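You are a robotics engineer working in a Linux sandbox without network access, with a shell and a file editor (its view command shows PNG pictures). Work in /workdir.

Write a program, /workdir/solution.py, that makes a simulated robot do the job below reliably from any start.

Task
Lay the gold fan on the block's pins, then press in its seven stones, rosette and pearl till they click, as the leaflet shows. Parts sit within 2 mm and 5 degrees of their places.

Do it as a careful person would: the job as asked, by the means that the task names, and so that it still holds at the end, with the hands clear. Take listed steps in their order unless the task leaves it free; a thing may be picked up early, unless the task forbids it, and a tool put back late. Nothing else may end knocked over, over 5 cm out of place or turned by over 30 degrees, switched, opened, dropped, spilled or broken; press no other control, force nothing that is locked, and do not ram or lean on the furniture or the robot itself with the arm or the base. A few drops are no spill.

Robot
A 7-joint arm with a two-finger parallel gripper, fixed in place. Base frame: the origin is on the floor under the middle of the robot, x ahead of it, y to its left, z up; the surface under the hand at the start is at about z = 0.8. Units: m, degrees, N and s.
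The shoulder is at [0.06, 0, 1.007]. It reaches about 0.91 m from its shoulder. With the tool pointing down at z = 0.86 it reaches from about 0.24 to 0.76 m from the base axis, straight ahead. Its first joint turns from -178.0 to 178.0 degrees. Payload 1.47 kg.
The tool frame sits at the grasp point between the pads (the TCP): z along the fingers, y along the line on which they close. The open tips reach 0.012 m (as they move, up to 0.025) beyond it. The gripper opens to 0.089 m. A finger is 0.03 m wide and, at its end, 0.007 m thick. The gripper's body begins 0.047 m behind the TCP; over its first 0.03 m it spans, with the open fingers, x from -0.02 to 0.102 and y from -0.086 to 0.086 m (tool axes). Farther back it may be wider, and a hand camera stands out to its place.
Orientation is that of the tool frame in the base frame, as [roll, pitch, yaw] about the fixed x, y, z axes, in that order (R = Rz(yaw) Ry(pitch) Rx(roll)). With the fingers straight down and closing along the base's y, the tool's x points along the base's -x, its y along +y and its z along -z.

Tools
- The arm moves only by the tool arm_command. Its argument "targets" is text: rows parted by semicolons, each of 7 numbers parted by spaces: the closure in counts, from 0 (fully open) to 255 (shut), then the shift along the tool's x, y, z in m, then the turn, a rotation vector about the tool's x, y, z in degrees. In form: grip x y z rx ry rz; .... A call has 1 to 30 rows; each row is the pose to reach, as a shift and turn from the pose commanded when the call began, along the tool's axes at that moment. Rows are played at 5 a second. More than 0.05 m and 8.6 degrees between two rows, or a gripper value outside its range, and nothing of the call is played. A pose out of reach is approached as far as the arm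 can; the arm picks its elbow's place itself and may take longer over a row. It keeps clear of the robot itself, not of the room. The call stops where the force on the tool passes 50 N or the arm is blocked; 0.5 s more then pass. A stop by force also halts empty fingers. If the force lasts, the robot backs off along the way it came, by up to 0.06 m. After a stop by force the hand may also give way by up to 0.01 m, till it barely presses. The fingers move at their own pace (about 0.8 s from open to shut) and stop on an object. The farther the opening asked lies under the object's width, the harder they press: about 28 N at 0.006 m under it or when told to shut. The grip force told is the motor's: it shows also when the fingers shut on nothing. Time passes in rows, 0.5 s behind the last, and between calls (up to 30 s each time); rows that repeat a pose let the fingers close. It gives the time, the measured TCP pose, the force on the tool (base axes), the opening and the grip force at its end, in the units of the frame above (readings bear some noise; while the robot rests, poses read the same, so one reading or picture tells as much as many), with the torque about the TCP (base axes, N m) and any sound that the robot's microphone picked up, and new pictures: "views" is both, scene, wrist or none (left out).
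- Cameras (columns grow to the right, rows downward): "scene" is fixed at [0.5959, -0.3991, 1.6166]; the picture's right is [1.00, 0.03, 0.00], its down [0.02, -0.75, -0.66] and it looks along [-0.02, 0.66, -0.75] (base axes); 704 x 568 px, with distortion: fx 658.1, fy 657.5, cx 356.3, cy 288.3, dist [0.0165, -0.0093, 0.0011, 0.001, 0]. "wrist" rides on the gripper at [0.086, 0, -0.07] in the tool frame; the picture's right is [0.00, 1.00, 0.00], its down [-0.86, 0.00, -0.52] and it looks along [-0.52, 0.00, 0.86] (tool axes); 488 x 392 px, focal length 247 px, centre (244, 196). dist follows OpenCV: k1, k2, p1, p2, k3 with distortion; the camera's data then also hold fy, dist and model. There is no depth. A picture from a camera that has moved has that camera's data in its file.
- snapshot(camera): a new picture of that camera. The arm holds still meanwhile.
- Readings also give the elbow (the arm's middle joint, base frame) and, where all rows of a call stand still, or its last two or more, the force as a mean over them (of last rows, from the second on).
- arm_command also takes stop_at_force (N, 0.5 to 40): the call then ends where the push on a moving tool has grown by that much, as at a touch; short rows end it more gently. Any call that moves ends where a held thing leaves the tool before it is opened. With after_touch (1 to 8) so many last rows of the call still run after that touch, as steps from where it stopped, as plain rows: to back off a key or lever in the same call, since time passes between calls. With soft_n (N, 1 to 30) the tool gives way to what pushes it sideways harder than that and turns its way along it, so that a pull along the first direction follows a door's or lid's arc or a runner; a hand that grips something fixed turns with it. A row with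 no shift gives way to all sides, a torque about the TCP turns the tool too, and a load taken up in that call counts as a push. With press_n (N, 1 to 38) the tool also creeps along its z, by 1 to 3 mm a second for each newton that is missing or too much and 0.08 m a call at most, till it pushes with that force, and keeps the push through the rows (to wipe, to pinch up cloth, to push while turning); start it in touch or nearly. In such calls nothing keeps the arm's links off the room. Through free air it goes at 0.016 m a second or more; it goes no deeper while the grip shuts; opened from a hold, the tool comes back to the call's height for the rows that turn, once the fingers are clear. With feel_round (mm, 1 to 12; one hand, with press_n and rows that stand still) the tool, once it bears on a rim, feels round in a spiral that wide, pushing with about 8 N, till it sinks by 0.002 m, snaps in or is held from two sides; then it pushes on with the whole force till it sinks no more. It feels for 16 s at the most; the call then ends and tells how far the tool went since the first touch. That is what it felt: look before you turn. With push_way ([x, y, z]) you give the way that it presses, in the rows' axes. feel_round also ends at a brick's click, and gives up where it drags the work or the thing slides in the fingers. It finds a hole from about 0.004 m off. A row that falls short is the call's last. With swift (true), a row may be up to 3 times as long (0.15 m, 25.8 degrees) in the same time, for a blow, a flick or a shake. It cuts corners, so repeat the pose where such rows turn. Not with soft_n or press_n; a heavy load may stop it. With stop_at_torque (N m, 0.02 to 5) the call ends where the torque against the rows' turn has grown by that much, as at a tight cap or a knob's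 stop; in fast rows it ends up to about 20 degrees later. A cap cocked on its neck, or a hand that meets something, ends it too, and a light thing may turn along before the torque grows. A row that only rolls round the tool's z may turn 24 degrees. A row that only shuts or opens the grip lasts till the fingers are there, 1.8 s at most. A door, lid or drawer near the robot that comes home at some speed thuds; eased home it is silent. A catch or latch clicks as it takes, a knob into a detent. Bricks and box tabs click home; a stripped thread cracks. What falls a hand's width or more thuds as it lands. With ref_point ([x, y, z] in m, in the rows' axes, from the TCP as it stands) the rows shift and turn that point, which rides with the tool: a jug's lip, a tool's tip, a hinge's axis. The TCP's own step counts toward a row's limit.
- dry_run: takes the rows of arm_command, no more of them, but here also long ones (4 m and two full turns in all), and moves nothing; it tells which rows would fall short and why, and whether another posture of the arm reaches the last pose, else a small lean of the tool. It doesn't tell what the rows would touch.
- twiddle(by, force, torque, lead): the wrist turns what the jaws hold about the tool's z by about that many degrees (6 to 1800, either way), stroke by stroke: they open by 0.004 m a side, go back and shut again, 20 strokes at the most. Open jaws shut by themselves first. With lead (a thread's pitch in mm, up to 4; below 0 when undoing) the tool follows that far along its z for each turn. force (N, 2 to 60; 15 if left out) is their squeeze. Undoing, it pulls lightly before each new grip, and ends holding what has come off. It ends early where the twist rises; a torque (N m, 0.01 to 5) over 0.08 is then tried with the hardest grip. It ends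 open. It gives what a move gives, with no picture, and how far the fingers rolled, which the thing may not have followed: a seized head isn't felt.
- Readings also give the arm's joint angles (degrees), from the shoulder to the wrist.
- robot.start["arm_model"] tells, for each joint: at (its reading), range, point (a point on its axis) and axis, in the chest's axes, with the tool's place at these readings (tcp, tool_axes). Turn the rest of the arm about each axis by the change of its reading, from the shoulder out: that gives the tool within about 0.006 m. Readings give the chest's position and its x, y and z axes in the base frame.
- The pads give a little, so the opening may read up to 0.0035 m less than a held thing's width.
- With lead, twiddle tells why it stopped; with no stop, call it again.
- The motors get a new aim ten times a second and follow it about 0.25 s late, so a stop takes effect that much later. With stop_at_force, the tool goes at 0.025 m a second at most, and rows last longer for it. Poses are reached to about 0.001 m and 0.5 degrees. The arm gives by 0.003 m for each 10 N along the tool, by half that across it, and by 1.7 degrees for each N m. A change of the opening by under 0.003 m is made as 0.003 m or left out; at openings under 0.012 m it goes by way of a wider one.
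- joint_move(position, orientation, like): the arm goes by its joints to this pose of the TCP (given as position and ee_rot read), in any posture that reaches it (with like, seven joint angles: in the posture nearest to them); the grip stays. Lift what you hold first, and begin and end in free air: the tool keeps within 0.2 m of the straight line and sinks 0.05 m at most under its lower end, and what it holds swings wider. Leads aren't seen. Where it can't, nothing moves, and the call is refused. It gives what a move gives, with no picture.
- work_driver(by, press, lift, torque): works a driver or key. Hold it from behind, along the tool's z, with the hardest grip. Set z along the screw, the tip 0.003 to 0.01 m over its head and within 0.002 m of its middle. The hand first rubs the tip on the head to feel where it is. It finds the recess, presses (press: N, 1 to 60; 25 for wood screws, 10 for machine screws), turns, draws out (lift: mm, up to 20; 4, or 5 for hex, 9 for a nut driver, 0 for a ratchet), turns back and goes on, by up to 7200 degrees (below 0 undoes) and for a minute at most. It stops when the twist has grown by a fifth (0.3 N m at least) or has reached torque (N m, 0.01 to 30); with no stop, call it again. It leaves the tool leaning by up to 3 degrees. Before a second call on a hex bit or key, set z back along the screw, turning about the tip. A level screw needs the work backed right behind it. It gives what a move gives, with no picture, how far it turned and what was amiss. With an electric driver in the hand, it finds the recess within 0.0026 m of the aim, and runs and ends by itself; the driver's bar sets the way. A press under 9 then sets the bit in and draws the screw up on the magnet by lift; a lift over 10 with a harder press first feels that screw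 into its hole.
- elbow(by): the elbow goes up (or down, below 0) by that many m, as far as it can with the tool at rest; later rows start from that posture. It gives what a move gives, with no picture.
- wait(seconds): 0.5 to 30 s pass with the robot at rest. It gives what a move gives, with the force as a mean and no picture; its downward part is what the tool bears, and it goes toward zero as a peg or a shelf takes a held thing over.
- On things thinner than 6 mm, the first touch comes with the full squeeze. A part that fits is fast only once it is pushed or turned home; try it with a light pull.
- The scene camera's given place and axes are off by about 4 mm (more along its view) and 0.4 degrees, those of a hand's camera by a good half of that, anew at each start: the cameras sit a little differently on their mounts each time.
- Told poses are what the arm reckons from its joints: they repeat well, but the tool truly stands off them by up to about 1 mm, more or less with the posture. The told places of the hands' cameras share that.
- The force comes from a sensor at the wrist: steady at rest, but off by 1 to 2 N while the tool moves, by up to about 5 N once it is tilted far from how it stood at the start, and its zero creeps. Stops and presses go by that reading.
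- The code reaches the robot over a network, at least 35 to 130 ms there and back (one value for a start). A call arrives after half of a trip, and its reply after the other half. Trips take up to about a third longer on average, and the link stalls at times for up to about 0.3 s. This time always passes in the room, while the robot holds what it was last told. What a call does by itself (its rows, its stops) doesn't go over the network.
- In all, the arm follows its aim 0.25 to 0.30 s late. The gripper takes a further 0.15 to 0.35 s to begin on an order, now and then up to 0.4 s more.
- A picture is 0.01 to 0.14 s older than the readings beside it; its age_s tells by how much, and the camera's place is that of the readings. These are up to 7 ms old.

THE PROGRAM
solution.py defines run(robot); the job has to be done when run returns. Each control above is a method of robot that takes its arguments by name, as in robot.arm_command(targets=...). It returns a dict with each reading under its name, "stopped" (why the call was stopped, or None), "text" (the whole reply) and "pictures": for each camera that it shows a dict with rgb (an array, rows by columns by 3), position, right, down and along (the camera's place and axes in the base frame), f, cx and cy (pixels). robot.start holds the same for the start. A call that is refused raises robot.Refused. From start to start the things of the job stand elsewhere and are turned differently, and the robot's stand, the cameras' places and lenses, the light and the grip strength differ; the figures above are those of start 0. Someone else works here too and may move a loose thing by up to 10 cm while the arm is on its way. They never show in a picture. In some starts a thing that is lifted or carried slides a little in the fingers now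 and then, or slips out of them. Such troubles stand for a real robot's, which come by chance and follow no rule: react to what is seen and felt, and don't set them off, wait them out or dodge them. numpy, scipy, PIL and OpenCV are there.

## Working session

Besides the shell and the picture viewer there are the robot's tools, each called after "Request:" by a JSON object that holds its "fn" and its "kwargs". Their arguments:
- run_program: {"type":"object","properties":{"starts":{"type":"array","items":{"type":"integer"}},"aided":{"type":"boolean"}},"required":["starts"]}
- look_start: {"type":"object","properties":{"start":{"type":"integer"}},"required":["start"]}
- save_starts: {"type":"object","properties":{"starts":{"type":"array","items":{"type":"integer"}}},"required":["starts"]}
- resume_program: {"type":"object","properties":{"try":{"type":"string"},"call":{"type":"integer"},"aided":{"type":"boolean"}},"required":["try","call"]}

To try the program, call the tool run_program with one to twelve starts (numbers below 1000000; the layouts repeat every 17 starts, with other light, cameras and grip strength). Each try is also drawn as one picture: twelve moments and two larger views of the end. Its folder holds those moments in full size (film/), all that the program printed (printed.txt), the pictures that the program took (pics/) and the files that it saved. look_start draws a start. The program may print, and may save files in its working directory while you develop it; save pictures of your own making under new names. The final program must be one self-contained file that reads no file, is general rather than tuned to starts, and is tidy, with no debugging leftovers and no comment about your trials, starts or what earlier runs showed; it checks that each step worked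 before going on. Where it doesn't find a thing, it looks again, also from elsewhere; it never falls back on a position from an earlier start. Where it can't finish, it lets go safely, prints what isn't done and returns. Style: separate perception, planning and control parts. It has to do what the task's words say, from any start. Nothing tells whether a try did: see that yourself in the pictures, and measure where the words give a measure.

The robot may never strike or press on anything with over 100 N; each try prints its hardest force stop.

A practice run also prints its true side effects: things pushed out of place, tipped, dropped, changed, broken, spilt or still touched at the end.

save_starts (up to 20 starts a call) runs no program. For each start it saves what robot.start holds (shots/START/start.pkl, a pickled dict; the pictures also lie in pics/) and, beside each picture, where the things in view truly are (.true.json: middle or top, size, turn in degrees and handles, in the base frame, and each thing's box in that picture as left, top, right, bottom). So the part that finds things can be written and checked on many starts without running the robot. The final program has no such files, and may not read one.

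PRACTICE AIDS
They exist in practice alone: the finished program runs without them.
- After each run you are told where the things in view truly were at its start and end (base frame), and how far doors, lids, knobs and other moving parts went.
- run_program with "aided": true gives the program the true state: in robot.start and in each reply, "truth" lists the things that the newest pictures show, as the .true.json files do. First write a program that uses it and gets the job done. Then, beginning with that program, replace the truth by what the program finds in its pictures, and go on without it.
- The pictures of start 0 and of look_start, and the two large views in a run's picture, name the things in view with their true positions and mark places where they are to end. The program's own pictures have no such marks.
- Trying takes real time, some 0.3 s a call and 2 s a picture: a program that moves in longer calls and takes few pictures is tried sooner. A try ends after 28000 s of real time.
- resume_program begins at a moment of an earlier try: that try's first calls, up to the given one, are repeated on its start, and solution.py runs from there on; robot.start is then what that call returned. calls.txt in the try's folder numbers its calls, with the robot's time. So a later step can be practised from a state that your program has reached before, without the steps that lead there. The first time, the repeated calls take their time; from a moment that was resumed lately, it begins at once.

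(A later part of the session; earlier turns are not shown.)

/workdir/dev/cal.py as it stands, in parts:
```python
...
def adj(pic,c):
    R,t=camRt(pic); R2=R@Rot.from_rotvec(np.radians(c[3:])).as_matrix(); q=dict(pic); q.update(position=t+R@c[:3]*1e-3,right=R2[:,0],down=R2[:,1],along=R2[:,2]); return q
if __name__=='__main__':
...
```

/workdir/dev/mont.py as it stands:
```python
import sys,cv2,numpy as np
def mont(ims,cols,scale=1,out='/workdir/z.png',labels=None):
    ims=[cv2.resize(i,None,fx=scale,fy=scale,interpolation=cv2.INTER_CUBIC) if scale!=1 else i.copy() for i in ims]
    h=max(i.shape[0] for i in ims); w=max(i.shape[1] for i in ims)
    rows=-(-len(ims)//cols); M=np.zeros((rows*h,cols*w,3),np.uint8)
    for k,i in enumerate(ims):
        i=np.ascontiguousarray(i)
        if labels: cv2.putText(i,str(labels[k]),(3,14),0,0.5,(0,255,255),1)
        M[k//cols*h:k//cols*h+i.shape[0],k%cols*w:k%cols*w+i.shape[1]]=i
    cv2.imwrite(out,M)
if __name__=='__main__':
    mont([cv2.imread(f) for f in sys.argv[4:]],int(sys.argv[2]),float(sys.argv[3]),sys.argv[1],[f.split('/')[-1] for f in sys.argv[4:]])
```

```bash
mkdir -p /workdir/src; cd /workdir/src; cat > 1_shapes.py <<'EOF'
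"""Assemble the fan centrepiece: fan on the pins, seven stones, rosette, pearl.

The file has four parts: shapes (what the things look like), perception (where
they are), planning (how to hold and carry them) and control (doing it).
Lengths are in metres and angles in degrees unless a name says otherwise.
"""
import itertools
from dataclasses import dataclass

import cv2
import numpy as np
from scipy.ndimage import map_coordinates
from scipy.optimize import least_squares
from scipy.spatial.transform import Rotation

# =============================================================================
# Shapes
# =============================================================================

MM = 1e-3
UP = np.array([0.0, 0.0, 1.0])


def turn(*rotation_vector):
    return Rotation.from_rotvec(rotation_vector, degrees=True).as_matrix()


def wrap(angle, period=360.0):
    return (angle + period / 2) % period - period / 2


def heading(vector):
    return float(np.degrees(np.arctan2(vector[1], vector[0])))


def unit(vectors):
    return vectors / np.maximum(np.linalg.norm(vectors, axis=-1, keepdims=True), 1e-12)


class Pose:
    """A rigid placement; a @ b chains two, pose(points) maps points outwards."""

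    def __init__(self, position=(0.0, 0.0, 0.0), axes=np.eye(3)):
        self.position = np.array(position, float)
        self.axes = np.array(axes, float)

    @classmethod
    def flat(cls, position, yaw=0.0):
        return cls(position, turn(0, 0, yaw))

    def __call__(self, points):
        return np.asarray(points) @ self.axes.T + self.position

    def __matmul__(self, other):
        return Pose(self(other.position), self.axes @ other.axes)

    def local(self, points):
        return (np.asarray(points) - self.position) @ self.axes

    def inverse(self):
        return Pose(self.local(np.zeros(3)), self.axes.T)

    def shifted(self, shift):
        return Pose(self.position + shift, self.axes)

    def varied(self, change):
        """Shifted along and turned about its own axes by the six numbers."""
        return self @ Pose(change[:3], turn(*change[3:]))

    @property
    def yaw(self):
        return heading(self.axes[:, 0])

    @property
    def tilt(self):
        return float(np.degrees(np.arccos(min(1.0, abs(self.axes[2, 2])))))


def lathe(profile, centre=(0.0, 0.0), sides=36):
    """Corner points of a solid of revolution, from (radius, height) pairs in mm."""
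    angle = np.arange(sides) * 2 * np.pi / sides
    return MM * np.array([[centre[0] + r * np.cos(a), centre[1] + r * np.sin(a), z]
                          for r, z in profile for a in angle])


def box(xs, ys, zs):
    """Corner points of a box, from its bounds in mm."""
    return MM * np.array(list(itertools.product(xs, ys, zs)), float)


@dataclass(frozen=True, eq=False)
class Kind:
    """A sort of part. Its origin is the middle of its foot."""
    name: str
    hue: float          # of its coloured portion, in the log-chroma plane
    saturation: tuple   # the range that counts as that colour
    solids: tuple       # convex pieces of the coloured portion
    radius: float       # where the fingers hold it
    height: float
    grip_height: float  # of the fingertips over its foot
    period: float = 0   # its shape repeats after this turn; 0 if it is round


def cabochon(name, hue, radius, shoulder, height, saturation=(0.28, 9)):
    arc = np.linspace(0, np.pi / 2, 8)
    dome = zip(radius * np.cos(arc), shoulder + (height - shoulder) * np.sin(arc))
    solid = lathe([(radius - 1.2, 0), (radius - 0.2, 1.5), *dome])
    return Kind(name, hue, saturation, (solid,), radius * MM, height * MM, 4.6 * MM)


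def socket_centre(index):
    """In mm in the fan's frame; index 0 is the middle socket, the ends are -3 and 3."""
    angle = np.radians(24 * index)
    return 52 * np.sin(angle), 52 * np.cos(angle)


def fan_solids():
    rim = np.linspace(-0.0697, np.pi + 0.0697, 48)
    plate = MM * np.array([[59.9 * np.cos(a), 59.9 * np.sin(a), z] for z in (0, 3.7) for a in rim])
    solids = [plate, lathe([(13, 0), (13, 3.7)]), lathe([(8, 3.7), (8, 13), (7, 14)])]
    solids += [lathe([(6.7, 0), (6.7, 3.55)], (x, -8.05)) for x in (-58, 58)]
    for index in range(-3, 4):
        radius = 9.5 - abs(index)
        solids.append(lathe([(radius + 3.42, 0), (radius + 3.42, 3.7), (radius + 1.8, 6.3)],
                            socket_centre(index)))
    return tuple(solids)


GOLD_HUE = -77
RED = cabochon("red stone", 6, 9.5, 10, 16)
PURPLE = cabochon("purple stone", 53, 8.5, 10, 15.3)
BLUE = cabochon("blue stone", 113, 7.5, 10, 14.7)
GREEN = cabochon("green stone", -149, 6.5, 10, 14)
PEARL = cabochon("pearl", 10, 7, 8.5, 13.2, saturation=(0.065, 0.3))
ROSETTE = Kind("rosette", GOLD_HUE, (0.2, 9), (lathe([(8.3, 9), (8.3, 12)]),),
               16 * MM, 12 * MM, 2 * MM, period=30)
FAN = Kind("fan", GOLD_HUE, (0.35, 9), fan_solids(), 8 * MM, 14 * MM, 6.5 * MM, period=360)
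SMALL_KINDS = (RED, PURPLE, BLUE, GREEN, PEARL, ROSETTE)

# The block's origin is on its top, where the middle of the fan's post comes.
BLOCK_HEIGHT = 20 * MM
BLOCK = box((-80, 80), (-29.8, 78.3), (-20, -0.7))
PINS = MM * np.array([[-58.0, -8, 0], [58, -8, 0]])
PIN_RADIUS, PIN_HEIGHT = 3 * MM, 10 * MM
PLATE_TOP, BEZEL_HEIGHT = 4 * MM, 2.5 * MM
ROSETTE_TOP = 9 * MM
MAT_HEIGHT = 3 * MM
MAT = box((-130, 130), (-60, 60), (-3, 0))
# The leaflet's origin is the middle of its foot; it leans back along its y.
LEAFLET = MM * np.array([[x, y, z] for x in (-210, 210) for y, z in ((-4, 0), (155, 265), (190, 0))])
NOMINAL_TABLE_Z = 0.8

# The hand, in the tool's frame.
CAMERA_MOUNT = Pose((85.75 * MM, 0, -71.2 * MM), turn(0, -31.17, 0) @ turn(0, 0, 90))
FULL_OPENING = 89 * MM


def tip_reach(opening):
    """How far the fingertips lie beyond the TCP; the fingers swing on links."""
    link = 55 * MM
    return 25.3 * MM - link + np.sqrt(link ** 2 - (opening / 2 - 8 * MM) ** 2)


def finger_boxes(opening):
    """Pad and holder of each finger."""
    inner, tip = opening / 2 / MM, tip_reach(opening) / MM
    return [box((-15, 15), (side * inner, side * (inner + thick)), (tip - 45, tip - back))
            for side in (-1, 1) for thick, back in ((7, 0), (17, 13))]


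def link_boxes(opening):
    """The links between the fingers and the gripper's body."""
    inner, tip = opening / 2 / MM, tip_reach(opening) / MM
    return [box((-20, 20), (side * inner, side * (inner + wide)), (tip - 75, tip - back))
            for side in (-1, 1) for wide, back in ((22, 30), (44, 48))]


BODY_BOXES = [box((-38, 38), (-56, 56), (-150, -47)),    # gripper
              box((20, 110), (-22, 22), (-110, -47)),    # camera
              box((-68, -38), (-26, 26), (-145, -62)),   # connector box
              box((-55, 55), (-55, 55), (-300, -150))]   # wrist
EOF
cat > 2_perception.py <<'EOF'


# =============================================================================
# Perception
# =============================================================================

class View:
    """One picture, white-balanced, with the camera that took it."""

    def __init__(self, picture, opening=None, mount_error=Pose()):
        left, _, right = np.linalg.svd(np.c_[picture["right"], picture["down"], picture["along"]])
        self.told = Pose(picture["position"], left @ right)
        self.camera = self.told @ mount_error
        self.tool = self.told @ CAMERA_MOUNT.inverse()
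        self.opening = opening
        self.focal = np.array([picture["f"], picture.get("fy", picture["f"])])
        self.centre = np.array([picture["cx"], picture["cy"]])
        self.radial = np.asarray(picture.get("dist", (0, 0)))[:2]

        rgb = cv2.GaussianBlur(np.asarray(picture["rgb"], np.float32), (0, 0), 0.5)
        self.shape = rgb.shape[:2]
        smooth = cv2.GaussianBlur(rgb, (0, 0), 0.7)
        ratios = np.log(smooth[..., ::2] + 8) - np.log(smooth[..., 1:2] + 8)
        cast = self._colour_cast(ratios[(smooth[..., 1] > 50) & (smooth[..., 1] < 220)][::7])
        ratios -= cast
        self.hue = np.degrees(np.arctan2(ratios[..., 1], ratios[..., 0]))
        self.saturation = np.linalg.norm(ratios, axis=2)
        self.chroma = (rgb[..., ::2] + 8) * np.exp(-cast) - (rgb[..., 1:2] + 8)
        self.light = rgb.mean(axis=2)

    @staticmethod
    def _colour_cast(ratios):
        """The commonest near-grey colour is taken to be grey."""
        cast = np.zeros(2, np.float32)
        for reach in (0.2, 0.12, 0.07):
            near = ratios[np.linalg.norm(ratios - cast, axis=1) < reach]
            if len(near):
                cast = np.median(near, axis=0)
        return cast

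    def _distortion(self, plane):
        square = np.minimum((plane ** 2).sum(axis=-1, keepdims=True), 1.0)
        return 1 + self.radial[0] * square + self.radial[1] * square ** 2

    def project(self, points, camera=None):
        inside = (camera or self.camera).local(points)
        plane = inside[..., :2] / np.maximum(inside[..., 2:], 5 * MM)
        return plane * self._distortion(plane) * self.focal + self.centre

    def on_level(self, pixels, z):
        """Where the pixels' rays meet the height z."""
        plane = (np.asarray(pixels) - self.centre) / self.focal
        plane = plane / self._distortion(plane)
        rays = np.concatenate([plane, np.ones_like(plane[..., :1])], -1) @ self.camera.axes.T
        length = (z - self.camera.position[2]) / np.minimum(rays[..., 2:], -1e-3)
        return self.camera.position + rays * length

    def silhouette(self, solids, scale=1, grow=0):
        """The mask that convex solids (in the base frame) cover."""
        mask = np.zeros(np.multiply(self.shape, scale), np.uint8)
        for solid in solids:
            corners = np.clip(self.project(solid) * scale - 0.5, -2e4, 2e4)
            cv2.fillConvexPoly(mask, cv2.convexHull(np.round(corners * 16).astype(np.int32)), 1, shift=4)
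        return cv2.dilate(mask, np.ones((2 * grow + 1,) * 2, np.uint8)) if grow else mask

    def hidden(self, solids=(), grow=2):
        """The mask of what the fingers and the given solids cover."""
        hand = [] if self.opening is None else finger_boxes(self.opening) + link_boxes(self.opening)
        return self.silhouette([self.tool(piece) for piece in hand] + list(solids), grow=grow)

    def coloured(self, hue, saturation, spread=22):
        return ((np.abs(wrap(self.hue - hue)) < spread) & (self.saturation > saturation[0])
                & (self.saturation < saturation[1])).astype(np.uint8)

    def sample(self, image, pixels, order=1, outside=0.0):
        return map_coordinates(image, [pixels[..., 1] - 0.5, pixels[..., 0] - 0.5],
                               order=order, cval=outside)

    def from_above(self, image, frame, half_size, step, outside=0.0):
        """The image as it lies on the frame's x-y plane (columns along x, rows along y)."""
        xs, ys = (np.arange(-round(h / step), round(h / step) + 1) * step for h in half_size)
        grid = np.stack([*np.meshgrid(xs, ys), np.zeros((len(ys), len(xs)))], -1)
        return self.sample(image.astype(np.float32), self.project(frame(grid)), outside=outside)


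# --- Fitting a known shape to its edges --------------------------------------

@dataclass
class Edges:
    """Points of a shape's outline, with the edge found for each in a view."""
    points: np.ndarray
    pixels: np.ndarray
    normals: np.ndarray
    sought: int

    def misfit(self, view, pose, camera=None):
        return ((view.project(pose(self.points), camera) - self.pixels) * self.normals).sum(axis=1)


@dataclass
class Fit:
    pose: Pose
    support: float   # the share of the visible outline that lies on an edge
    count: int       # and how many points that is
    edges: list


def outline(view, solids, pose, spacing=1.5):
    """Evenly spaced points (in the shape's frame) of its outline, their pixels and normals."""
    points, normals = [], []
    for solid in solids:
        pixels = view.project(pose(solid))
        ring = cv2.convexHull(pixels.astype(np.float32), returnPoints=False)[:, 0]
        ring = np.append(ring, ring[0])
        sides = np.diff(pixels[ring], axis=0)
        run = np.r_[0, np.cumsum(np.linalg.norm(sides, axis=1))]
        marks = np.arange(spacing / 2, run[-1], max(spacing, run[-1] / 600))
        side = np.searchsorted(run, marks) - 1
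        share = ((marks - run[side]) / (run[side + 1] - run[side]))[:, None]
        points.append(solid[ring[side]] * (1 - share) + solid[ring[side + 1]] * share)
        normals.append(unit(sides[side][:, ::-1] * (1, -1)))
    points, normals = np.vstack(points), np.vstack(normals)
    pixels = view.project(pose(points))
    keep = np.ones(len(points), bool)
    if len(solids) > 1:
        body = view.silhouette([pose(solid) for solid in solids], scale=4)
        for beyond in (0.45, 2.5):
            keep &= view.sample(body, (pixels + beyond * normals) * 4, order=0) == 0
    return points[keep], pixels[keep], normals[keep]


def find_edges(view, solids, pose, look, hidden, reach, lowest):
    """Search across the outline for where the shape's look ends.

    look is a hue, or "dark" or "bright". Outline points under the height lowest are
    left out: the foot of a shiny wall mirrors the ground and has no clear edge.
    """
    points, pixels, normals = outline(view, solids, pose)
    keep = points[:, 2] >= lowest
    for beyond in (-2, 0, 2):
        keep &= view.sample(hidden, pixels + beyond * normals, order=0, outside=1) == 0
    points, pixels, normals = points[keep], pixels[keep], normals[keep]
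    steps = np.arange(-reach - 0.75, reach + 0.76, 0.25)
    across = pixels[:, None] + steps[:, None] * normals[:, None]
    if isinstance(look, str):
        profile = view.sample(view.light, across, order=3) * (1 if look == "bright" else -1)
    else:
        colours = np.stack([view.sample(view.chroma[..., c], across, order=3) for c in (0, 1)], -1)
        own = np.array([np.cos(np.radians(look)), np.sin(np.radians(look))])
        strength = np.maximum((colours[:, :len(steps) // 2] @ own).max(axis=1, initial=0), 8)
        contrast = unit(strength[:, None] * own - colours[:, -4:].mean(axis=1))
        profile = (colours * contrast[:, None]).sum(axis=2)
    fall = profile[:, :-4] - profile[:, 4:]
    peak = np.clip(fall.argmax(axis=1), 1, fall.shape[1] - 2)
    before, top, after = (fall[np.arange(len(peak)), peak + k] for k in (-1, 0, 1))
    offset = steps[peak + 2] + 0.125 * (before - after) / np.minimum(before - 2 * top + after, -1e-6)
    found = (top > 2.5) & (top >= before) & (top >= after)
    return Edges(points[found], (pixels + offset[:, None] * normals)[found], normals[found], len(points))


def fit_shape(views, solids, guess, look, freedom, reaches=(6, 4, 2.5, 2), behind=(), lowest=-1.0):
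    """Move a shape from its guess until its outline lies on the views' edges.

    freedom says how far the guess may be off along (mm) and about (degrees) the
    shape's own axes; behind lists solids that may hide it.
    """
    scale = np.multiply(freedom, (MM, MM, MM, 1, 1, 1))
    masks = [view.hidden(behind) for view in views]
    change = np.zeros(6)
    for reach in reaches:
        edges = [find_edges(view, solids, guess.varied(change * scale), look, mask, reach, lowest)
                 for view, mask in zip(views, masks)]

        def misfit(trial):
            pose = guess.varied(trial * scale)
            return np.concatenate([found.misfit(view, pose) for view, found in zip(views, edges)])

        for tolerance in (reach / 2, reach / 4, reach / 6, reach / 6):
            errors = misfit(change)
            slopes = np.stack([misfit(change + step) - errors for step in 0.01 * np.eye(6)], 1) / 0.01
            weighted = slopes / (1 + (errors[:, None] / tolerance) ** 2)
            change -= np.linalg.solve(weighted.T @ slopes + np.eye(6), weighted.T @ errors + change)
    count = int((np.abs(misfit(change)) < 0.7).sum())
    sought = sum(found.sought for found in edges)
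    return Fit(guess.varied(change * scale), count / max(sought, 1), count, edges)


def fit_fan(views, guess, freedom, behind=(), reaches=(8, 5, 3, 2, 2)):
    return fit_shape(views, FAN.solids, guess, GOLD_HUE, freedom, reaches, behind, lowest=3.4 * MM)


def fit_block(views, guess, freedom, behind=()):
    return fit_shape(views, [BLOCK], guess, "dark", freedom, (12, 7, 4, 2, 2), behind, lowest=-0.8 * MM)


def calibrate_mount(views, fits, table_z):
    """The hand camera's error on its mount, from views of the fan lying still.

    Also gives the fan's pose and the largest shift that any view needs to agree.
    """
    mount_scale = np.array([2 * MM] * 3 + [0.25] * 3)
    fan_scale = np.array([10 * MM, 10 * MM, 0.05 * MM, 0.05, 0.05, 5])
    arm_scale = np.array([0.3 * MM] * 3 + [0.05] * 3)
    middle = np.mean([fit.pose.position for fit in fits], axis=0)
    fan = Pose.flat((*middle[:2], table_z), fits[0].pose.yaw)
    if np.mean([fit.pose.tilt for fit in fits]) > 1:
        fan_scale[2:5] = 3 * MM, 3, 3

    def unpack(values):
        return (Pose().varied(values[:6] * mount_scale), fan.varied(values[6:12] * fan_scale),
                values[12:].reshape(-1, 6) * arm_scale)

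    def misfit(values):
        mount, pose, slacks = unpack(values)
        return np.concatenate([fit.edges[0].misfit(view, pose.varied(slack), view.told @ mount)
                               for view, fit, slack in zip(views, fits, slacks)] + [0.3 * values])

    values = least_squares(misfit, np.zeros(12 + 6 * len(views))).x
    mount, pose, slacks = unpack(least_squares(misfit, values, loss="soft_l1", f_scale=0.3).x)
    return mount, pose, float(np.linalg.norm(slacks[:, :3], axis=1).max())


# --- Finding things ------------------------------------------------------------

def patches(mask, smallest):
    """The outer contours of a mask's patches, in pixel coordinates."""
    contours, _ = cv2.findContours(mask, cv2.RETR_EXTERNAL, cv2.CHAIN_APPROX_NONE)
    return [c[:, 0].astype(np.float32) + 0.5 for c in contours if cv2.contourArea(c) >= smallest]


def overlap(first, second):
    """Intersection over union of two point sets' convex hulls."""
    first, second = (cv2.convexHull(np.float32(points)) for points in (first, second))
    shared = cv2.intersectConvexConvex(first, second)[0]
    return shared / max(cv2.contourArea(first) + cv2.contourArea(second) - shared, 1e-6)


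def hull_centre(pixels):
    moments = cv2.moments(cv2.convexHull(np.float32(pixels)))
    return np.array([moments["m10"], moments["m01"]]) / max(moments["m00"], 1e-6)


def centred_on(view, solid, pixel, pose):
    """The pose, slid level until the solid's silhouette is centred on the pixel."""
    z = pose(solid)[:, 2].mean()
    pose = pose.shifted(view.on_level(pixel, z) - pose(solid).mean(axis=0))
    for _ in range(2):
        pose = pose.shifted(view.on_level(pixel, z) - view.on_level(hull_centre(view.project(pose(solid))), z))
    return pose


def spot_blocks(view, table_z):
    """(score, pose) of each brown patch that is shaped like the block; either end may be the front."""
    mask = cv2.morphologyEx(view.coloured(-32, (0.11, 0.9), 26), cv2.MORPH_OPEN, np.ones((3, 3), np.uint8))
    found = []
    for patch in patches(mask, 400):
        ground = view.on_level(patch, table_z + BLOCK_HEIGHT / 2)
        _, (width, depth), angle = cv2.minAreaRect(np.float32(ground[:, :2] / MM))
        pose = Pose.flat((0, 0, table_z + BLOCK_HEIGHT), angle if width > depth else angle + 90)
        pose = centred_on(view, BLOCK, hull_centre(patch), pose)
        score = overlap(patch, view.project(pose(BLOCK)))
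        if score > 0.72:
            found.append((score, pose))
    return found


def pins_to_front(view, block):
    """The block's pose, turned end for end if its pins show at the other side."""
    middle = BLOCK.mean(axis=0) * (1, 1, 0)
    other = block @ Pose.flat(2 * middle, 180)

    def roughness(pose):
        spots = [view.from_above(np.log(view.light + 8), pose.shifted(pose.axes @ (pin + UP * PIN_HEIGHT / 2)),
                                 (6 * MM, 6 * MM), 0.5 * MM) for pin in PINS]
        return min(spot.std() for spot in spots)

    return max((block, other), key=roughness)


def spot_fan(view, z, behind=()):
    """(score, pose) of the best match of the fan's outline to the gold in a view."""
    step, half = 2 * MM, 50
    mask = view.coloured(FAN.hue, FAN.saturation) & (1 - view.hidden(behind))
    template = np.zeros((2 * half + 1,) * 2, np.float32)
    for solid in FAN.solids:
        cv2.fillConvexPoly(template, cv2.convexHull(np.round(solid[:, :2] / step + half).astype(np.int32)), 1)
    best = (0.0, None)
    for patch in patches(mask, 150):
        ground = view.on_level(patch, z + PLATE_TOP)
        if not 3000 < cv2.contourArea(np.float32(ground[:, :2] / MM)) < 14000:
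            continue
        frame = Pose(ground.mean(axis=0))
        gold = view.from_above(mask, frame, (0.15, 0.15), step)
        for yaw in range(0, 360, 3):
            turned = cv2.warpAffine(template, cv2.getRotationMatrix2D((half, half), -yaw, 1), template.shape)
            shared = cv2.matchTemplate(gold, turned, cv2.TM_CCORR)
            _, most, _, place = cv2.minMaxLoc(shared)
            score = most / (gold.sum() + turned.sum() - most)
            if score > best[0]:
                shift = (np.array(place) + half - len(gold) // 2) * step
                best = (score, Pose.flat((*(frame.position[:2] + shift), z), yaw))
    return best


def match_outline(views, frame, half_size, segments, yaws):
    """Where a bright flat shape lies on the frame's plane: (score, pose).

    segments are (start, end, weight) of its edges, which have the bright side on their left.
    """
    step, total, seen = 2 * MM, 0, 0
    for view in views:
        light = view.from_above(np.where(view.hidden(), np.nan, np.log(view.light + 8)),
                                frame, half_size, step, outside=np.nan)
        slope = np.stack(np.gradient(cv2.GaussianBlur(light, (7, 7), 1.2))[::-1], -1)
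        slope /= np.maximum(np.linalg.norm(slope, axis=2, keepdims=True), 0.06)
        total, seen = total + np.nan_to_num(slope), seen + np.isfinite(slope)
    slope = np.float32(total / np.maximum(seen, 1))
    half = int(max(np.linalg.norm(end) for segment in segments for end in segment[:2]) / step) + 2
    best = (0.0, None)
    for yaw in yaws:
        kernel, length = np.zeros((2 * half + 1, 2 * half + 1, 2), np.float32), 0
        for start, end, weight in segments:
            count = int(np.linalg.norm(np.subtract(end, start)) / step)
            line = np.linspace(start, end, count) @ turn(0, 0, yaw)[:2, :2].T
            columns, rows = np.round(line / step).astype(int).T + half
            np.add.at(kernel, (rows, columns), weight * unit(line[-1] - line[0])[::-1] * (-1, 1))
            length += count * (weight > 0)
        score = sum(cv2.filter2D(slope[..., c], -1, kernel[..., c], borderType=cv2.BORDER_CONSTANT)
                    for c in (0, 1)) / length
        _, most, _, place = cv2.minMaxLoc(score)
        if most > best[0]:
            shift = (np.array(place) - np.array(score.shape[::-1]) // 2) * step
            best = (most, frame @ Pose.flat((*shift, 0), yaw))
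    return best


def find_leaflet(views, block):
    """The leaflet stands beside the block; its white foot is a straight edge on the table."""
    half, past = LEAFLET[:, 0].max(), 0.04
    foot = [((-half, 0), (half, 0), 1), ((-half - past, 0), (-half, 0), -1), ((half, 0), (half + past, 0), -1)]
    frame = block @ Pose(BLOCK.mean(axis=0) * (1, 1, 0) - UP * BLOCK_HEIGHT)
    score, pose = match_outline(views, frame, (0.7, 0.13), foot, np.arange(-20, 20.1, 0.5))
    return pose if score > 0.3 else None


def find_mat(views, block):
    corners = [(-0.13, -0.06), (0.13, -0.06), (0.13, 0.06), (-0.13, 0.06)]
    sides = [(corners[k - 1], corners[k], 1) for k in range(4)]
    frame = block.shifted(UP * (MAT_HEIGHT - BLOCK_HEIGHT))
    score, pose = match_outline(views, frame, (0.6, 0.3), sides, np.arange(-30, 30.1, 1.5))
    if score < 0.4:
        return None
    return fit_shape(views, [MAT], pose, "bright", (5, 5, 0, 0, 0, 2), (4, 2.5, 2), lowest=-0.1 * MM).pose


def spot_small(view, kind, surface_of, behind=()):
    """(score, pose) of each patch that looks like a part of this kind standing on something.

    surface_of(view, pixel, height) gives the level of what stands under a pixel.
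    """
    mask = view.coloured(kind.hue, kind.saturation, 28 if kind is PEARL else 22)
    hidden = view.hidden(behind, grow=0)
    if kind is PEARL:
        mask &= view.light > np.median(view.light[hidden == 0]) * 0.8
        mask = cv2.morphologyEx(mask, cv2.MORPH_OPEN, np.ones((3, 3), np.uint8))
    mask = cv2.morphologyEx(mask & (1 - hidden), cv2.MORPH_CLOSE, np.ones((3, 3), np.uint8))
    solid, found = kind.solids[0], []
    for patch in patches(mask, 14):
        pixel = hull_centre(patch)
        level = surface_of(view, pixel, solid[:, 2].mean())
        pose = centred_on(view, solid, pixel, Pose((0, 0, level)))
        expected = view.project(pose(solid))
        score = overlap(pixel + (patch - pixel) + 0.5 * unit(patch - pixel), expected)
        around = pixel + (expected[::5] - pixel) * (3 if kind is ROSETTE else 2)
        plain = (view.sample(view.saturation, around, order=0) < 0.25).mean()
        if score > 0.5 and (plain > 0.4 or level > NOMINAL_TABLE_Z + BLOCK_HEIGHT / 2):
            found.append((score, pose))
    return found


def petal_yaw(view, rosette):
    """The rosette's turn, such that its x axis passes between two petals."""
    angle = np.radians(np.arange(0, 360, 1.5))
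    hidden, light = view.hidden(), np.log(view.light + 8)
    radius = (15.6 - 0.9 * np.cos(12 * angle)) * MM
    rim = np.c_[radius * np.cos(angle), radius * np.sin(angle), np.full(len(angle), 6 * MM)]

    def edge_strength(yaw):
        pixels = view.project(Pose.flat(rosette.position, yaw)(rim))
        across = 0.7 * unit(np.roll(pixels, 1, 0) - np.roll(pixels, -1, 0))[:, ::-1] * (1, -1)
        step = view.sample(light, pixels + across) - view.sample(light, pixels - across)
        return (np.tanh(np.abs(step) / 0.15) * (view.sample(hidden, pixels, order=0, outside=1) == 0)).sum()

    yaws = np.arange(0, 30, 2.5)
    wave = sum(edge_strength(yaw) * np.exp(12j * np.radians(yaw)) for yaw in yaws)
    return float(np.degrees(np.angle(wave)) / 12)
EOF
cd ../dev; cat > load.py <<'EOF'
import glob,pickle,json,sys,numpy as np,cv2
sys.path.insert(0,'/workdir/dev')
from mont import mont
np.set_printoptions(suppress=True,linewidth=200,precision=2)
exec(''.join(open(f).read() for f in sorted(glob.glob('/workdir/src/[1-9]_*.py'))))
EOF
cat > t.py <<'EOF'
from load import *
import time
for i in range(17):
    d=pickle.load(open(f'../shots/{i}/start.pkl','rb')); t0=time.time()
    vs=[View(d['pictures']['scene']),View(d['pictures']['wrist'],0.089)]
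    T={}
    for cam in('scene','wrist'):
        for t in json.load(open(f'../shots/{i}/pics/000_{cam}.true.json'))['things']: T[(t['name'],*t['centre'])]=t
    bl=[spot_blocks(v,.8) for v in vs]; print('==',i,[[(round(s,2),np.round(p(BLOCK.mean(0))[:2]*1000),round(wrap(p.yaw,180))) for s,p in b] for b in bl])
    al=sorted(sum(bl,[]),key=lambda x:-x[0])
    if not al: continue
    b=al[0][1]
    if b.axes[0,0]<0: b=b@Pose.flat(2*BLOCK.mean(0)*(1,1,0),180)
    lf=find_leaflet(vs,b); m=find_mat(vs,b); f=lambda p:None if p is None else (np.round(b.local(p.position)[:2]*1000),round(p.yaw,1))
    bh=[lf(LEAFLET)] if lf else []
    fs=[spot_fan(v,.8,bh) for v in vs]; ft=[t for t in T.values() if t['name'].startswith('fan')][0]
    s='  leaflet %s mat %s fan %s'%(f(lf),f(m),[(round(float(s),2),p and round(wrap(p.yaw-ft['yaw'])),p and round(np.linalg.norm(p([0,.025,0])[:2]-ft['centre'][:2])*1000)) for s,p in fs])
    for v in vs:
        ok=0;bad=[];got=set()
        for k in SMALL_KINDS:
            for sc,p in spot_small(v,k,lambda *a:.801,bh):
                e=min([(np.linalg.norm(p.position[:2]-t['centre'][:2]),key) for key,t in T.items() if t['name']==k.name]+[(9,0)])
                if e[0]<.015: got.add(e[1])
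                else: bad.append((k.name,round(sc,2),np.round(b.local(p.position)[:2]*1000)))
        s+='\n    miss %s bad %s'%([k[0][:3] for k in T if k not in got and k[0] in [x.name for x in SMALL_KINDS]],bad)
    print(s,round(time.time()-t0,1))
EOF
python3 t.py | sed 's/array//g; s/np.float64//g'
```

```text
== 0 [[(0.95, ([537., 393.]), -45)], [(0.98, ([547., 387.]), -45)]]
  leaflet (([300.,  20.]), -44.1) mat (([240., -83.]), -44.8) fan [(0.93, 2, 5), (0.93, -1, 2)]
    miss ['ros'] bad [('rosette', 0.6, ([-613.,   26.]))]
    miss ['blu', 'pur', 'gre', 'ros'] bad [] 3.0
== 1 [[(0.96, ([551., 455.]), -45)], [(0.95, ([541., 457.]), -45)]]
  leaflet (([316.,  16.]), -44.5) mat (([250., -84.]), -44.8) fan [(0.91, 2, 9), (0.93, -1, 5)]
    miss [] bad [('blue stone', 0.66, ([-1082.,   179.])), ('pearl', 0.64, ([-854.,  265.])), ('rosette', 0.65, ([-842.,  200.]))]
    miss ['gre', 'red', 'ros'] bad [] 3.0
== 2 [[(0.83, ([470., 525.]), -45)], [(0.93, ([471., 527.]), -45)]]
  leaflet (([292.,  12.]), -47.6) mat (([255., -83.]), -45.3) fan [(0.88, 1, 10), (0.93, 1, 5)]
    miss [] bad [('red stone', 0.58, ([-1189.,   207.]))]
    miss ['pur', 'red', 'pur', 'blu'] bad [] 3.2
== 3 [[(0.85, ([503., 493.]), -45)], [(0.95, ([517., 493.]), -44)]]
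  leaflet (([296.,   8.]), -46.3) mat (([244., -94.]), -45.0) fan [(0.93, -1, 6), (0.86, -1, 1)]
    miss [] bad [('red stone', 0.64, ([-1064.,   123.]))]
    miss ['blu', 'red'] bad [('red stone', 0.89, ([317., -60.])), ('blue stone', 0.8, ([476., -71.]))] 2.8
== 4 [[(0.96, ([469., 528.]), -45)], [(0.98, ([481., 531.]), -45)]]
  leaflet (([324.,  16.]), -44.5) mat (([241., -89.]), -47.1) fan [(0.94, 0, 4), (0.94, 0, 6)]
    miss [] bad [('green stone', 0.56, ([ 399., -383.]))]
    miss ['gre', 'ros'] bad [] 2.9
== 5 [[(0.98, ([545., 463.]), -44)], []]
  leaflet (([322.,  18.]), -45.3) mat (([250., -83.]), -44.4) fan [(0.94, 1, 3), (0.0, None, None)]
    miss [] bad [('green stone', 0.85, ([ 553., -287.]))]
    miss ['blu', 'pur', 'blu', 'pea'] bad [] 2.7
== 6 [[(0.98, ([438., 425.]), -45)], [(0.97, ([439., 424.]), -45)]]
  leaflet (([318.,  18.]), -45.4) mat (([250., -82.]), -45.4) fan [(0.94, 0, 1), (0.94, 0, 1)]
    miss ['ros'] bad []
    miss ['pur', 'blu', 'ros'] bad [] 2.9
== 7 [[(0.8, ([433., 328.]), -44)], [(0.98, ([439., 354.]), -45)]]
  leaflet (([318.,  16.]), -46.4) mat (([253., -85.]), -45.2) fan [(0.87, 0, 38), (0.67, 18, 13)]
    miss ['gre', 'blu', 'pur', 'pur', 'gre', 'ros', 'pea'] bad [('purple stone', 0.94, ([429., -32.])), ('purple stone', 0.93, ([ 32., -64.])), ('blue stone', 0.94, ([ 104., -130.])), ('green stone', 0.95, ([124., -92.])), ('green stone', 0.9, ([ 65., -90.])), ('pearl', 0.88, ([258., -63.])), ('rosette', 0.76, ([177., -98.]))]
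    miss ['ros'] bad [] 3.1
== 8 [[(0.93, ([428., 421.]), -46)], [(0.76, ([1048.,  150.]), -9)]]
  leaflet (([328.,  36.]), -45.7) mat (([258., -68.]), -44.8) fan [(0.94, 1, 9), (0.0, None, None)]
    miss ['gre', 'pur', 'red', 'blu', 'pea'] bad [('red stone', 0.95, ([309., -50.])), ('blue stone', 0.93, ([291., -12.])), ('green stone', 0.71, ([ 423., -315.])), ('green stone', 0.82, ([316., -87.])), ('pearl', 0.85, ([ 198., -156.]))]
    miss ['pur', 'ros'] bad [] 2.7
== 9 [[(0.93, ([432., 433.]), -45)], [(0.95, ([435., 422.]), -45)]]
  leaflet (([-478.,  -22.]), -62.9) mat (([244., -76.]), -45.0) fan [(0.93, -1, 8), (0.91, -1, 2)]
    miss ['ros'] bad [('red stone', 0.65, ([432., 171.])), ('red stone', 0.64, ([392., 268.])), ('red stone', 0.6, ([312., 178.])), ('red stone', 0.91, ([280., 347.])), ('red stone', 0.74, ([251., 284.])), ('red stone', 0.64, ([174.,  89.])), ('blue stone', 0.79, ([ 82., 214.])), ('green stone', 0.88, ([206., 214.])), ('pearl', 0.77, ([454., 213.])), ('pearl', 0.65, ([419., 170.])), ('pearl', 0.54, ([ 46., 182.]))]
    miss ['blu', 'ros'] bad [('red stone', 0.89, ([688., 234.])), ('red stone', 0.81, ([551., 249.])), ('red stone', 0.59, ([380., 242.])), ('red stone', 0.52, ([470.,  88.])), ('red stone', 0.63, ([246., 100.])), ('purple stone', 0.62, ([557., 231.])), ('blue stone', 0.53, ([309., 323.])), ('pearl', 0.56, ([665., 235.]))] 2.8
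== 10 [[(0.92, ([478., 456.]), -45)], [(0.83, ([1069.,  501.]), -84), (0.99, ([471., 458.]), -45)]]
  leaflet (([320.,  20.]), -44.6) mat (([259., -81.]), -45.4) fan [(0.92, -2, 10), (0.94, 1, 3)]
    miss [] bad [('red stone', 0.65, ([-1029.,   124.])), ('blue stone', 0.65, ([-1341.,   324.])), ('green stone', 0.65, ([  -5., -391.])), ('rosette', 0.55, ([-512.,   94.]))]
    miss ['blu'] bad [('green stone', 0.73, ([  58., -211.]))] 2.9
== 11 [[(0.92, ([427., 493.]), -45)], []]
  leaflet (([302.,  22.]), -45.6) mat (([257., -82.]), -44.9) fan [(0.94, 0, 7), (0.0, None, None)]
    miss ['ros'] bad [('red stone', 0.62, ([-1001.,    91.])), ('green stone', 0.68, ([ 109., -353.])), ('pearl', 0.64, ([-1110.,   338.]))]
    miss ['gre', 'ros'] bad [] 2.8
== 12 [[(0.84, ([436., 348.]), -45)], []]
  leaflet (([298.,  22.]), -43.7) mat (([249., -73.]), -45.0) fan [(0.82, 0, 10), (0.52, -126, 21)]
    miss [] bad [('red stone', 0.51, ([-1011.,   109.])), ('blue stone', 0.57, ([-1113.,   153.])), ('pearl', 0.6, ([-1267.,   248.]))]
    miss ['pur', 'ros'] bad [('green stone', 0.62, ([ 543., -175.]))] 2.8
== 13 [[(0.83, ([434., 549.]), -46)], []]
  leaflet (([294.,  22.]), -45.9) mat (([383.,  80.]), -45.8) fan [(0.92, 1, 20), (0.0, None, None)]
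    miss ['blu'] bad [('red stone', 0.62, ([-1009.,    96.])), ('blue stone', 0.9, ([ 172., -176.])), ('blue stone', 0.68, ([-1311.,   292.])), ('green stone', 0.56, ([  33., -421.])), ('pearl', 0.64, ([-1316.,   224.])), ('pearl', 0.61, ([-1357.,   472.]))]
    miss ['blu', 'ros', 'pea'] bad [] 2.6
== 14 [[(0.92, ([445., 341.]), -45)], [(0.78, ([1011.,  280.]), -1), (0.96, ([437., 354.]), -45)]]
  leaflet (([324.,  20.]), -44.8) mat (([265., -84.]), -44.9) fan [(0.92, -1, 20), (0.92, -1, 2)]
    miss ['gre'] bad [('red stone', 0.64, ([-985.,  101.])), ('blue stone', 0.68, ([-1266.,   288.])), ('green stone', 0.94, ([ 16., -67.])), ('pearl', 0.68, ([-1135.,   221.]))]
    miss ['gre', 'blu', 'pur', 'ros'] bad [('green stone', 0.63, ([-183., -208.]))] 2.9
== 15 [[(0.85, ([361., 474.]), -45), (0.75, ([-367.,  858.]), -64)], [(0.73, ([1018.,  468.]), 0), (0.97, ([373., 495.]), -44)]]
  leaflet (([300.,  -2.]), -44.9) mat (([ 259., -104.]), -44.7) fan [(0.93, 0, 23), (0.93, 0, 1)]
    miss ['gre', 'blu', 'pur', 'red', 'pur', 'blu', 'gre', 'ros', 'pea'] bad [('red stone', 0.91, ([165., -79.])), ('red stone', 0.52, ([-963.,   89.])), ('red stone', 0.52, ([-1329.,   430.])), ('purple stone', 0.91, ([459., -70.])), ('purple stone', 0.9, ([410., -43.])), ('blue stone', 0.88, ([ 272., -185.])), ('blue stone', 0.86, ([ 202., -193.])), ('green stone', 0.93, ([ 444., -122.])), ('green stone', 0.93, ([261., -49.])), ('pearl', 0.82, ([239., -83.])), ('pearl', 0.65, ([-869.,  210.])), ('pearl', 0.78, ([-1143.,   387.])), ('rosette', 0.82, ([ 110., -117.]))]
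    miss ['gre', 'pur', 'pur', 'ros'] bad [] 2.9
== 16 [[(0.91, ([366., 422.]), -45)], [(0.77, ([858., 402.]), 4), (0.98, ([367., 425.]), -45)]]
  leaflet (([316.,  20.]), -45.1) mat (([255., -84.]), -45.2) fan [(0.92, -1, 6), (0.94, -1, 2)]
    miss [] bad [('red stone', 0.68, ([-1032.,   107.])), ('red stone', 0.66, ([-1274.,   437.])), ('pearl', 0.62, ([-959.,  233.])), ('pearl', 0.58, ([-1215.,   236.])), ('rosette', 0.57, ([-652.,   22.]))]
    miss ['red', 'ros'] bad [('green stone', 0.66, ([ 134., -209.]))] 2.7
```

```bash
cd /workdir; ls; ls src dev runs; wc -l src/* dev/*.py; cat src/1_shapes.py
```

```text
dev
m0.png
m1.png
m2.png
pics
runs
shots
solution.py
src
start0
z.png
z2.png
dev:
base.py
blk0.pkl
cal.py
cal0.pkl
fan.pkl
fanfit.py
geo.py
load.py
mont.py
t.py
t2.py

runs:
002_start0
003_start0
004_start0
005_start0

src:
1_shapes.py
2_perception.py
  181 src/1_shapes.py
  396 src/2_perception.py
   52 dev/base.py
   18 dev/cal.py
   77 dev/fanfit.py
   18 dev/geo.py
    5 dev/load.py
   12 dev/mont.py
   26 dev/t.py
   21 dev/t2.py
  806 total
"""Assemble the fan centrepiece: fan on the pins, seven stones, rosette, pearl.

The file has four parts: shapes (what the things look like), perception (where
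they are), planning (how to hold and carry them) and control (doing it).
Lengths are in metres and angles in degrees unless a name says otherwise.
"""
import itertools
from dataclasses import dataclass

import cv2
import numpy as np
from scipy.ndimage import map_coordinates
from scipy.optimize import least_squares
from scipy.spatial.transform import Rotation

# =============================================================================
# Shapes
# =============================================================================

MM = 1e-3
UP = np.array([0.0, 0.0, 1.0])


def turn(*rotation_vector):
    return Rotation.from_rotvec(rotation_vector, degrees=True).as_matrix()


def wrap(angle, period=360.0):
    return (angle + period / 2) % period - period / 2


def heading(vector):
    return float(np.degrees(np.arctan2(vector[1], vector[0])))


def unit(vectors):
    return vectors / np.maximum(np.linalg.norm(vectors, axis=-1, keepdims=True), 1e-12)


class Pose:
    """A rigid placement; a @ b chains two, pose(points) maps points outwards."""

    def __init__(self, position=(0.0, 0.0, 0.0), axes=np.eye(3)):
        self.position = np.array(position, float)
        self.axes = np.array(axes, float)

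    @classmethod
    def flat(cls, position, yaw=0.0):
        return cls(position, turn(0, 0, yaw))

    def __call__(self, points):
        return np.asarray(points) @ self.axes.T + self.position

    def __matmul__(self, other):
        return Pose(self(other.position), self.axes @ other.axes)

    def local(self, points):
        return (np.asarray(points) - self.position) @ self.axes

    def inverse(self):
        return Pose(self.local(np.zeros(3)), self.axes.T)

    def shifted(self, shift):
        return Pose(self.position + shift, self.axes)

    def varied(self, change):
        """Shifted along and turned about its own axes by the six numbers."""
        return self @ Pose(change[:3], turn(*change[3:]))

    @property
    def yaw(self):
        return heading(self.axes[:, 0])

    @property
    def tilt(self):
        return float(np.degrees(np.arccos(min(1.0, abs(self.axes[2, 2])))))


def lathe(profile, centre=(0.0, 0.0), sides=36):
    """Corner points of a solid of revolution, from (radius, height) pairs in mm."""
    angle = np.arange(sides) * 2 * np.pi / sides
    return MM * np.array([[centre[0] + r * np.cos(a), centre[1] + r * np.sin(a), z]
                          for r, z in profile for a in angle])


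def box(xs, ys, zs):
    """Corner points of a box, from its bounds in mm."""
    return MM * np.array(list(itertools.product(xs, ys, zs)), float)


@dataclass(frozen=True, eq=False)
class Kind:
    """A sort of part. Its origin is the middle of its foot."""
    name: str
    hue: float          # of its coloured portion, in the log-chroma plane
    saturation: tuple   # the range that counts as that colour
    solids: tuple       # convex pieces of the coloured portion
    radius: float       # where the fingers hold it
    height: float
    grip_height: float  # of the fingertips over its foot
    period: float = 0   # its shape repeats after this turn; 0 if it is round


def cabochon(name, hue, radius, shoulder, height, saturation=(0.28, 9)):
    arc = np.linspace(0, np.pi / 2, 8)
    dome = zip(radius * np.cos(arc), shoulder + (height - shoulder) * np.sin(arc))
    solid = lathe([(radius - 1.2, 0), (radius - 0.2, 1.5), *dome])
    return Kind(name, hue, saturation, (solid,), radius * MM, height * MM, 4.6 * MM)


def socket_centre(index):
    """In mm in the fan's frame; index 0 is the middle socket, the ends are -3 and 3."""
    angle = np.radians(24 * index)
    return 52 * np.sin(angle), 52 * np.cos(angle)


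def fan_solids():
    rim = np.linspace(-0.0697, np.pi + 0.0697, 48)
    plate = MM * np.array([[59.9 * np.cos(a), 59.9 * np.sin(a), z] for z in (0, 3.7) for a in rim])
    solids = [plate, lathe([(13, 0), (13, 3.7)]), lathe([(8, 3.7), (8, 13), (7, 14)])]
    solids += [lathe([(6.7, 0), (6.7, 3.55)], (x, -8.05)) for x in (-58, 58)]
    for index in range(-3, 4):
        radius = 9.5 - abs(index)
        solids.append(lathe([(radius + 3.42, 0), (radius + 3.42, 3.7), (radius + 1.8, 6.3)],
                            socket_centre(index)))
    return tuple(solids)


GOLD_HUE = -77
RED = cabochon("red stone", 6, 9.5, 10, 16)
PURPLE = cabochon("purple stone", 53, 8.5, 10, 15.3)
BLUE = cabochon("blue stone", 113, 7.5, 10, 14.7)
GREEN = cabochon("green stone", -149, 6.5, 10, 14)
PEARL = cabochon("pearl", 10, 7, 8.5, 13.2, saturation=(0.065, 0.3))
ROSETTE = Kind("rosette", GOLD_HUE, (0.2, 9), (lathe([(8.3, 9), (8.3, 12)]),),
               16 * MM, 12 * MM, 2 * MM, period=30)
FAN = Kind("fan", GOLD_HUE, (0.35, 9), fan_solids(), 8 * MM, 14 * MM, 6.5 * MM, period=360)
SMALL_KINDS = (RED, PURPLE, BLUE, GREEN, PEARL, ROSETTE)

# The block's origin is on its top, where the middle of the fan's post comes.
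BLOCK_HEIGHT = 20 * MM
BLOCK = box((-80, 80), (-29.8, 78.3), (-20, -0.7))
PINS = MM * np.array([[-58.0, -8, 0], [58, -8, 0]])
PIN_RADIUS, PIN_HEIGHT = 3 * MM, 10 * MM
PLATE_TOP, BEZEL_HEIGHT = 4 * MM, 2.5 * MM
ROSETTE_TOP = 9 * MM
MAT_HEIGHT = 3 * MM
MAT = box((-130, 130), (-60, 60), (-3, 0))
# The leaflet's origin is the middle of its foot; it leans back along its y.
LEAFLET = MM * np.array([[x, y, z] for x in (-210, 210) for y, z in ((-4, 0), (155, 265), (190, 0))])
NOMINAL_TABLE_Z = 0.8

# The hand, in the tool's frame.
CAMERA_MOUNT = Pose((85.75 * MM, 0, -71.2 * MM), turn(0, -31.17, 0) @ turn(0, 0, 90))
FULL_OPENING = 89 * MM


def tip_reach(opening):
    """How far the fingertips lie beyond the TCP; the fingers swing on links."""
    link = 55 * MM
    return 25.3 * MM - link + np.sqrt(link ** 2 - (opening / 2 - 8 * MM) ** 2)


def finger_boxes(opening):
    """Pad and holder of each finger."""
    inner, tip = opening / 2 / MM, tip_reach(opening) / MM
    return [box((-15, 15), (side * inner, side * (inner + thick)), (tip - 45, tip - back))
            for side in (-1, 1) for thick, back in ((7, 0), (17, 13))]


def link_boxes(opening):
    """The links between the fingers and the gripper's body."""
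    inner, tip = opening / 2 / MM, tip_reach(opening) / MM
    return [box((-20, 20), (side * inner, side * (inner + wide)), (tip - 75, tip - back))
            for side in (-1, 1) for wide, back in ((22, 30), (44, 48))]


BODY_BOXES = [box((-38, 38), (-56, 56), (-150, -47)),    # gripper
              box((20, 110), (-22, 22), (-110, -47)),    # camera
              box((-68, -38), (-26, 26), (-145, -62)),   # connector box
              box((-55, 55), (-55, 55), (-300, -150))]   # wrist
```

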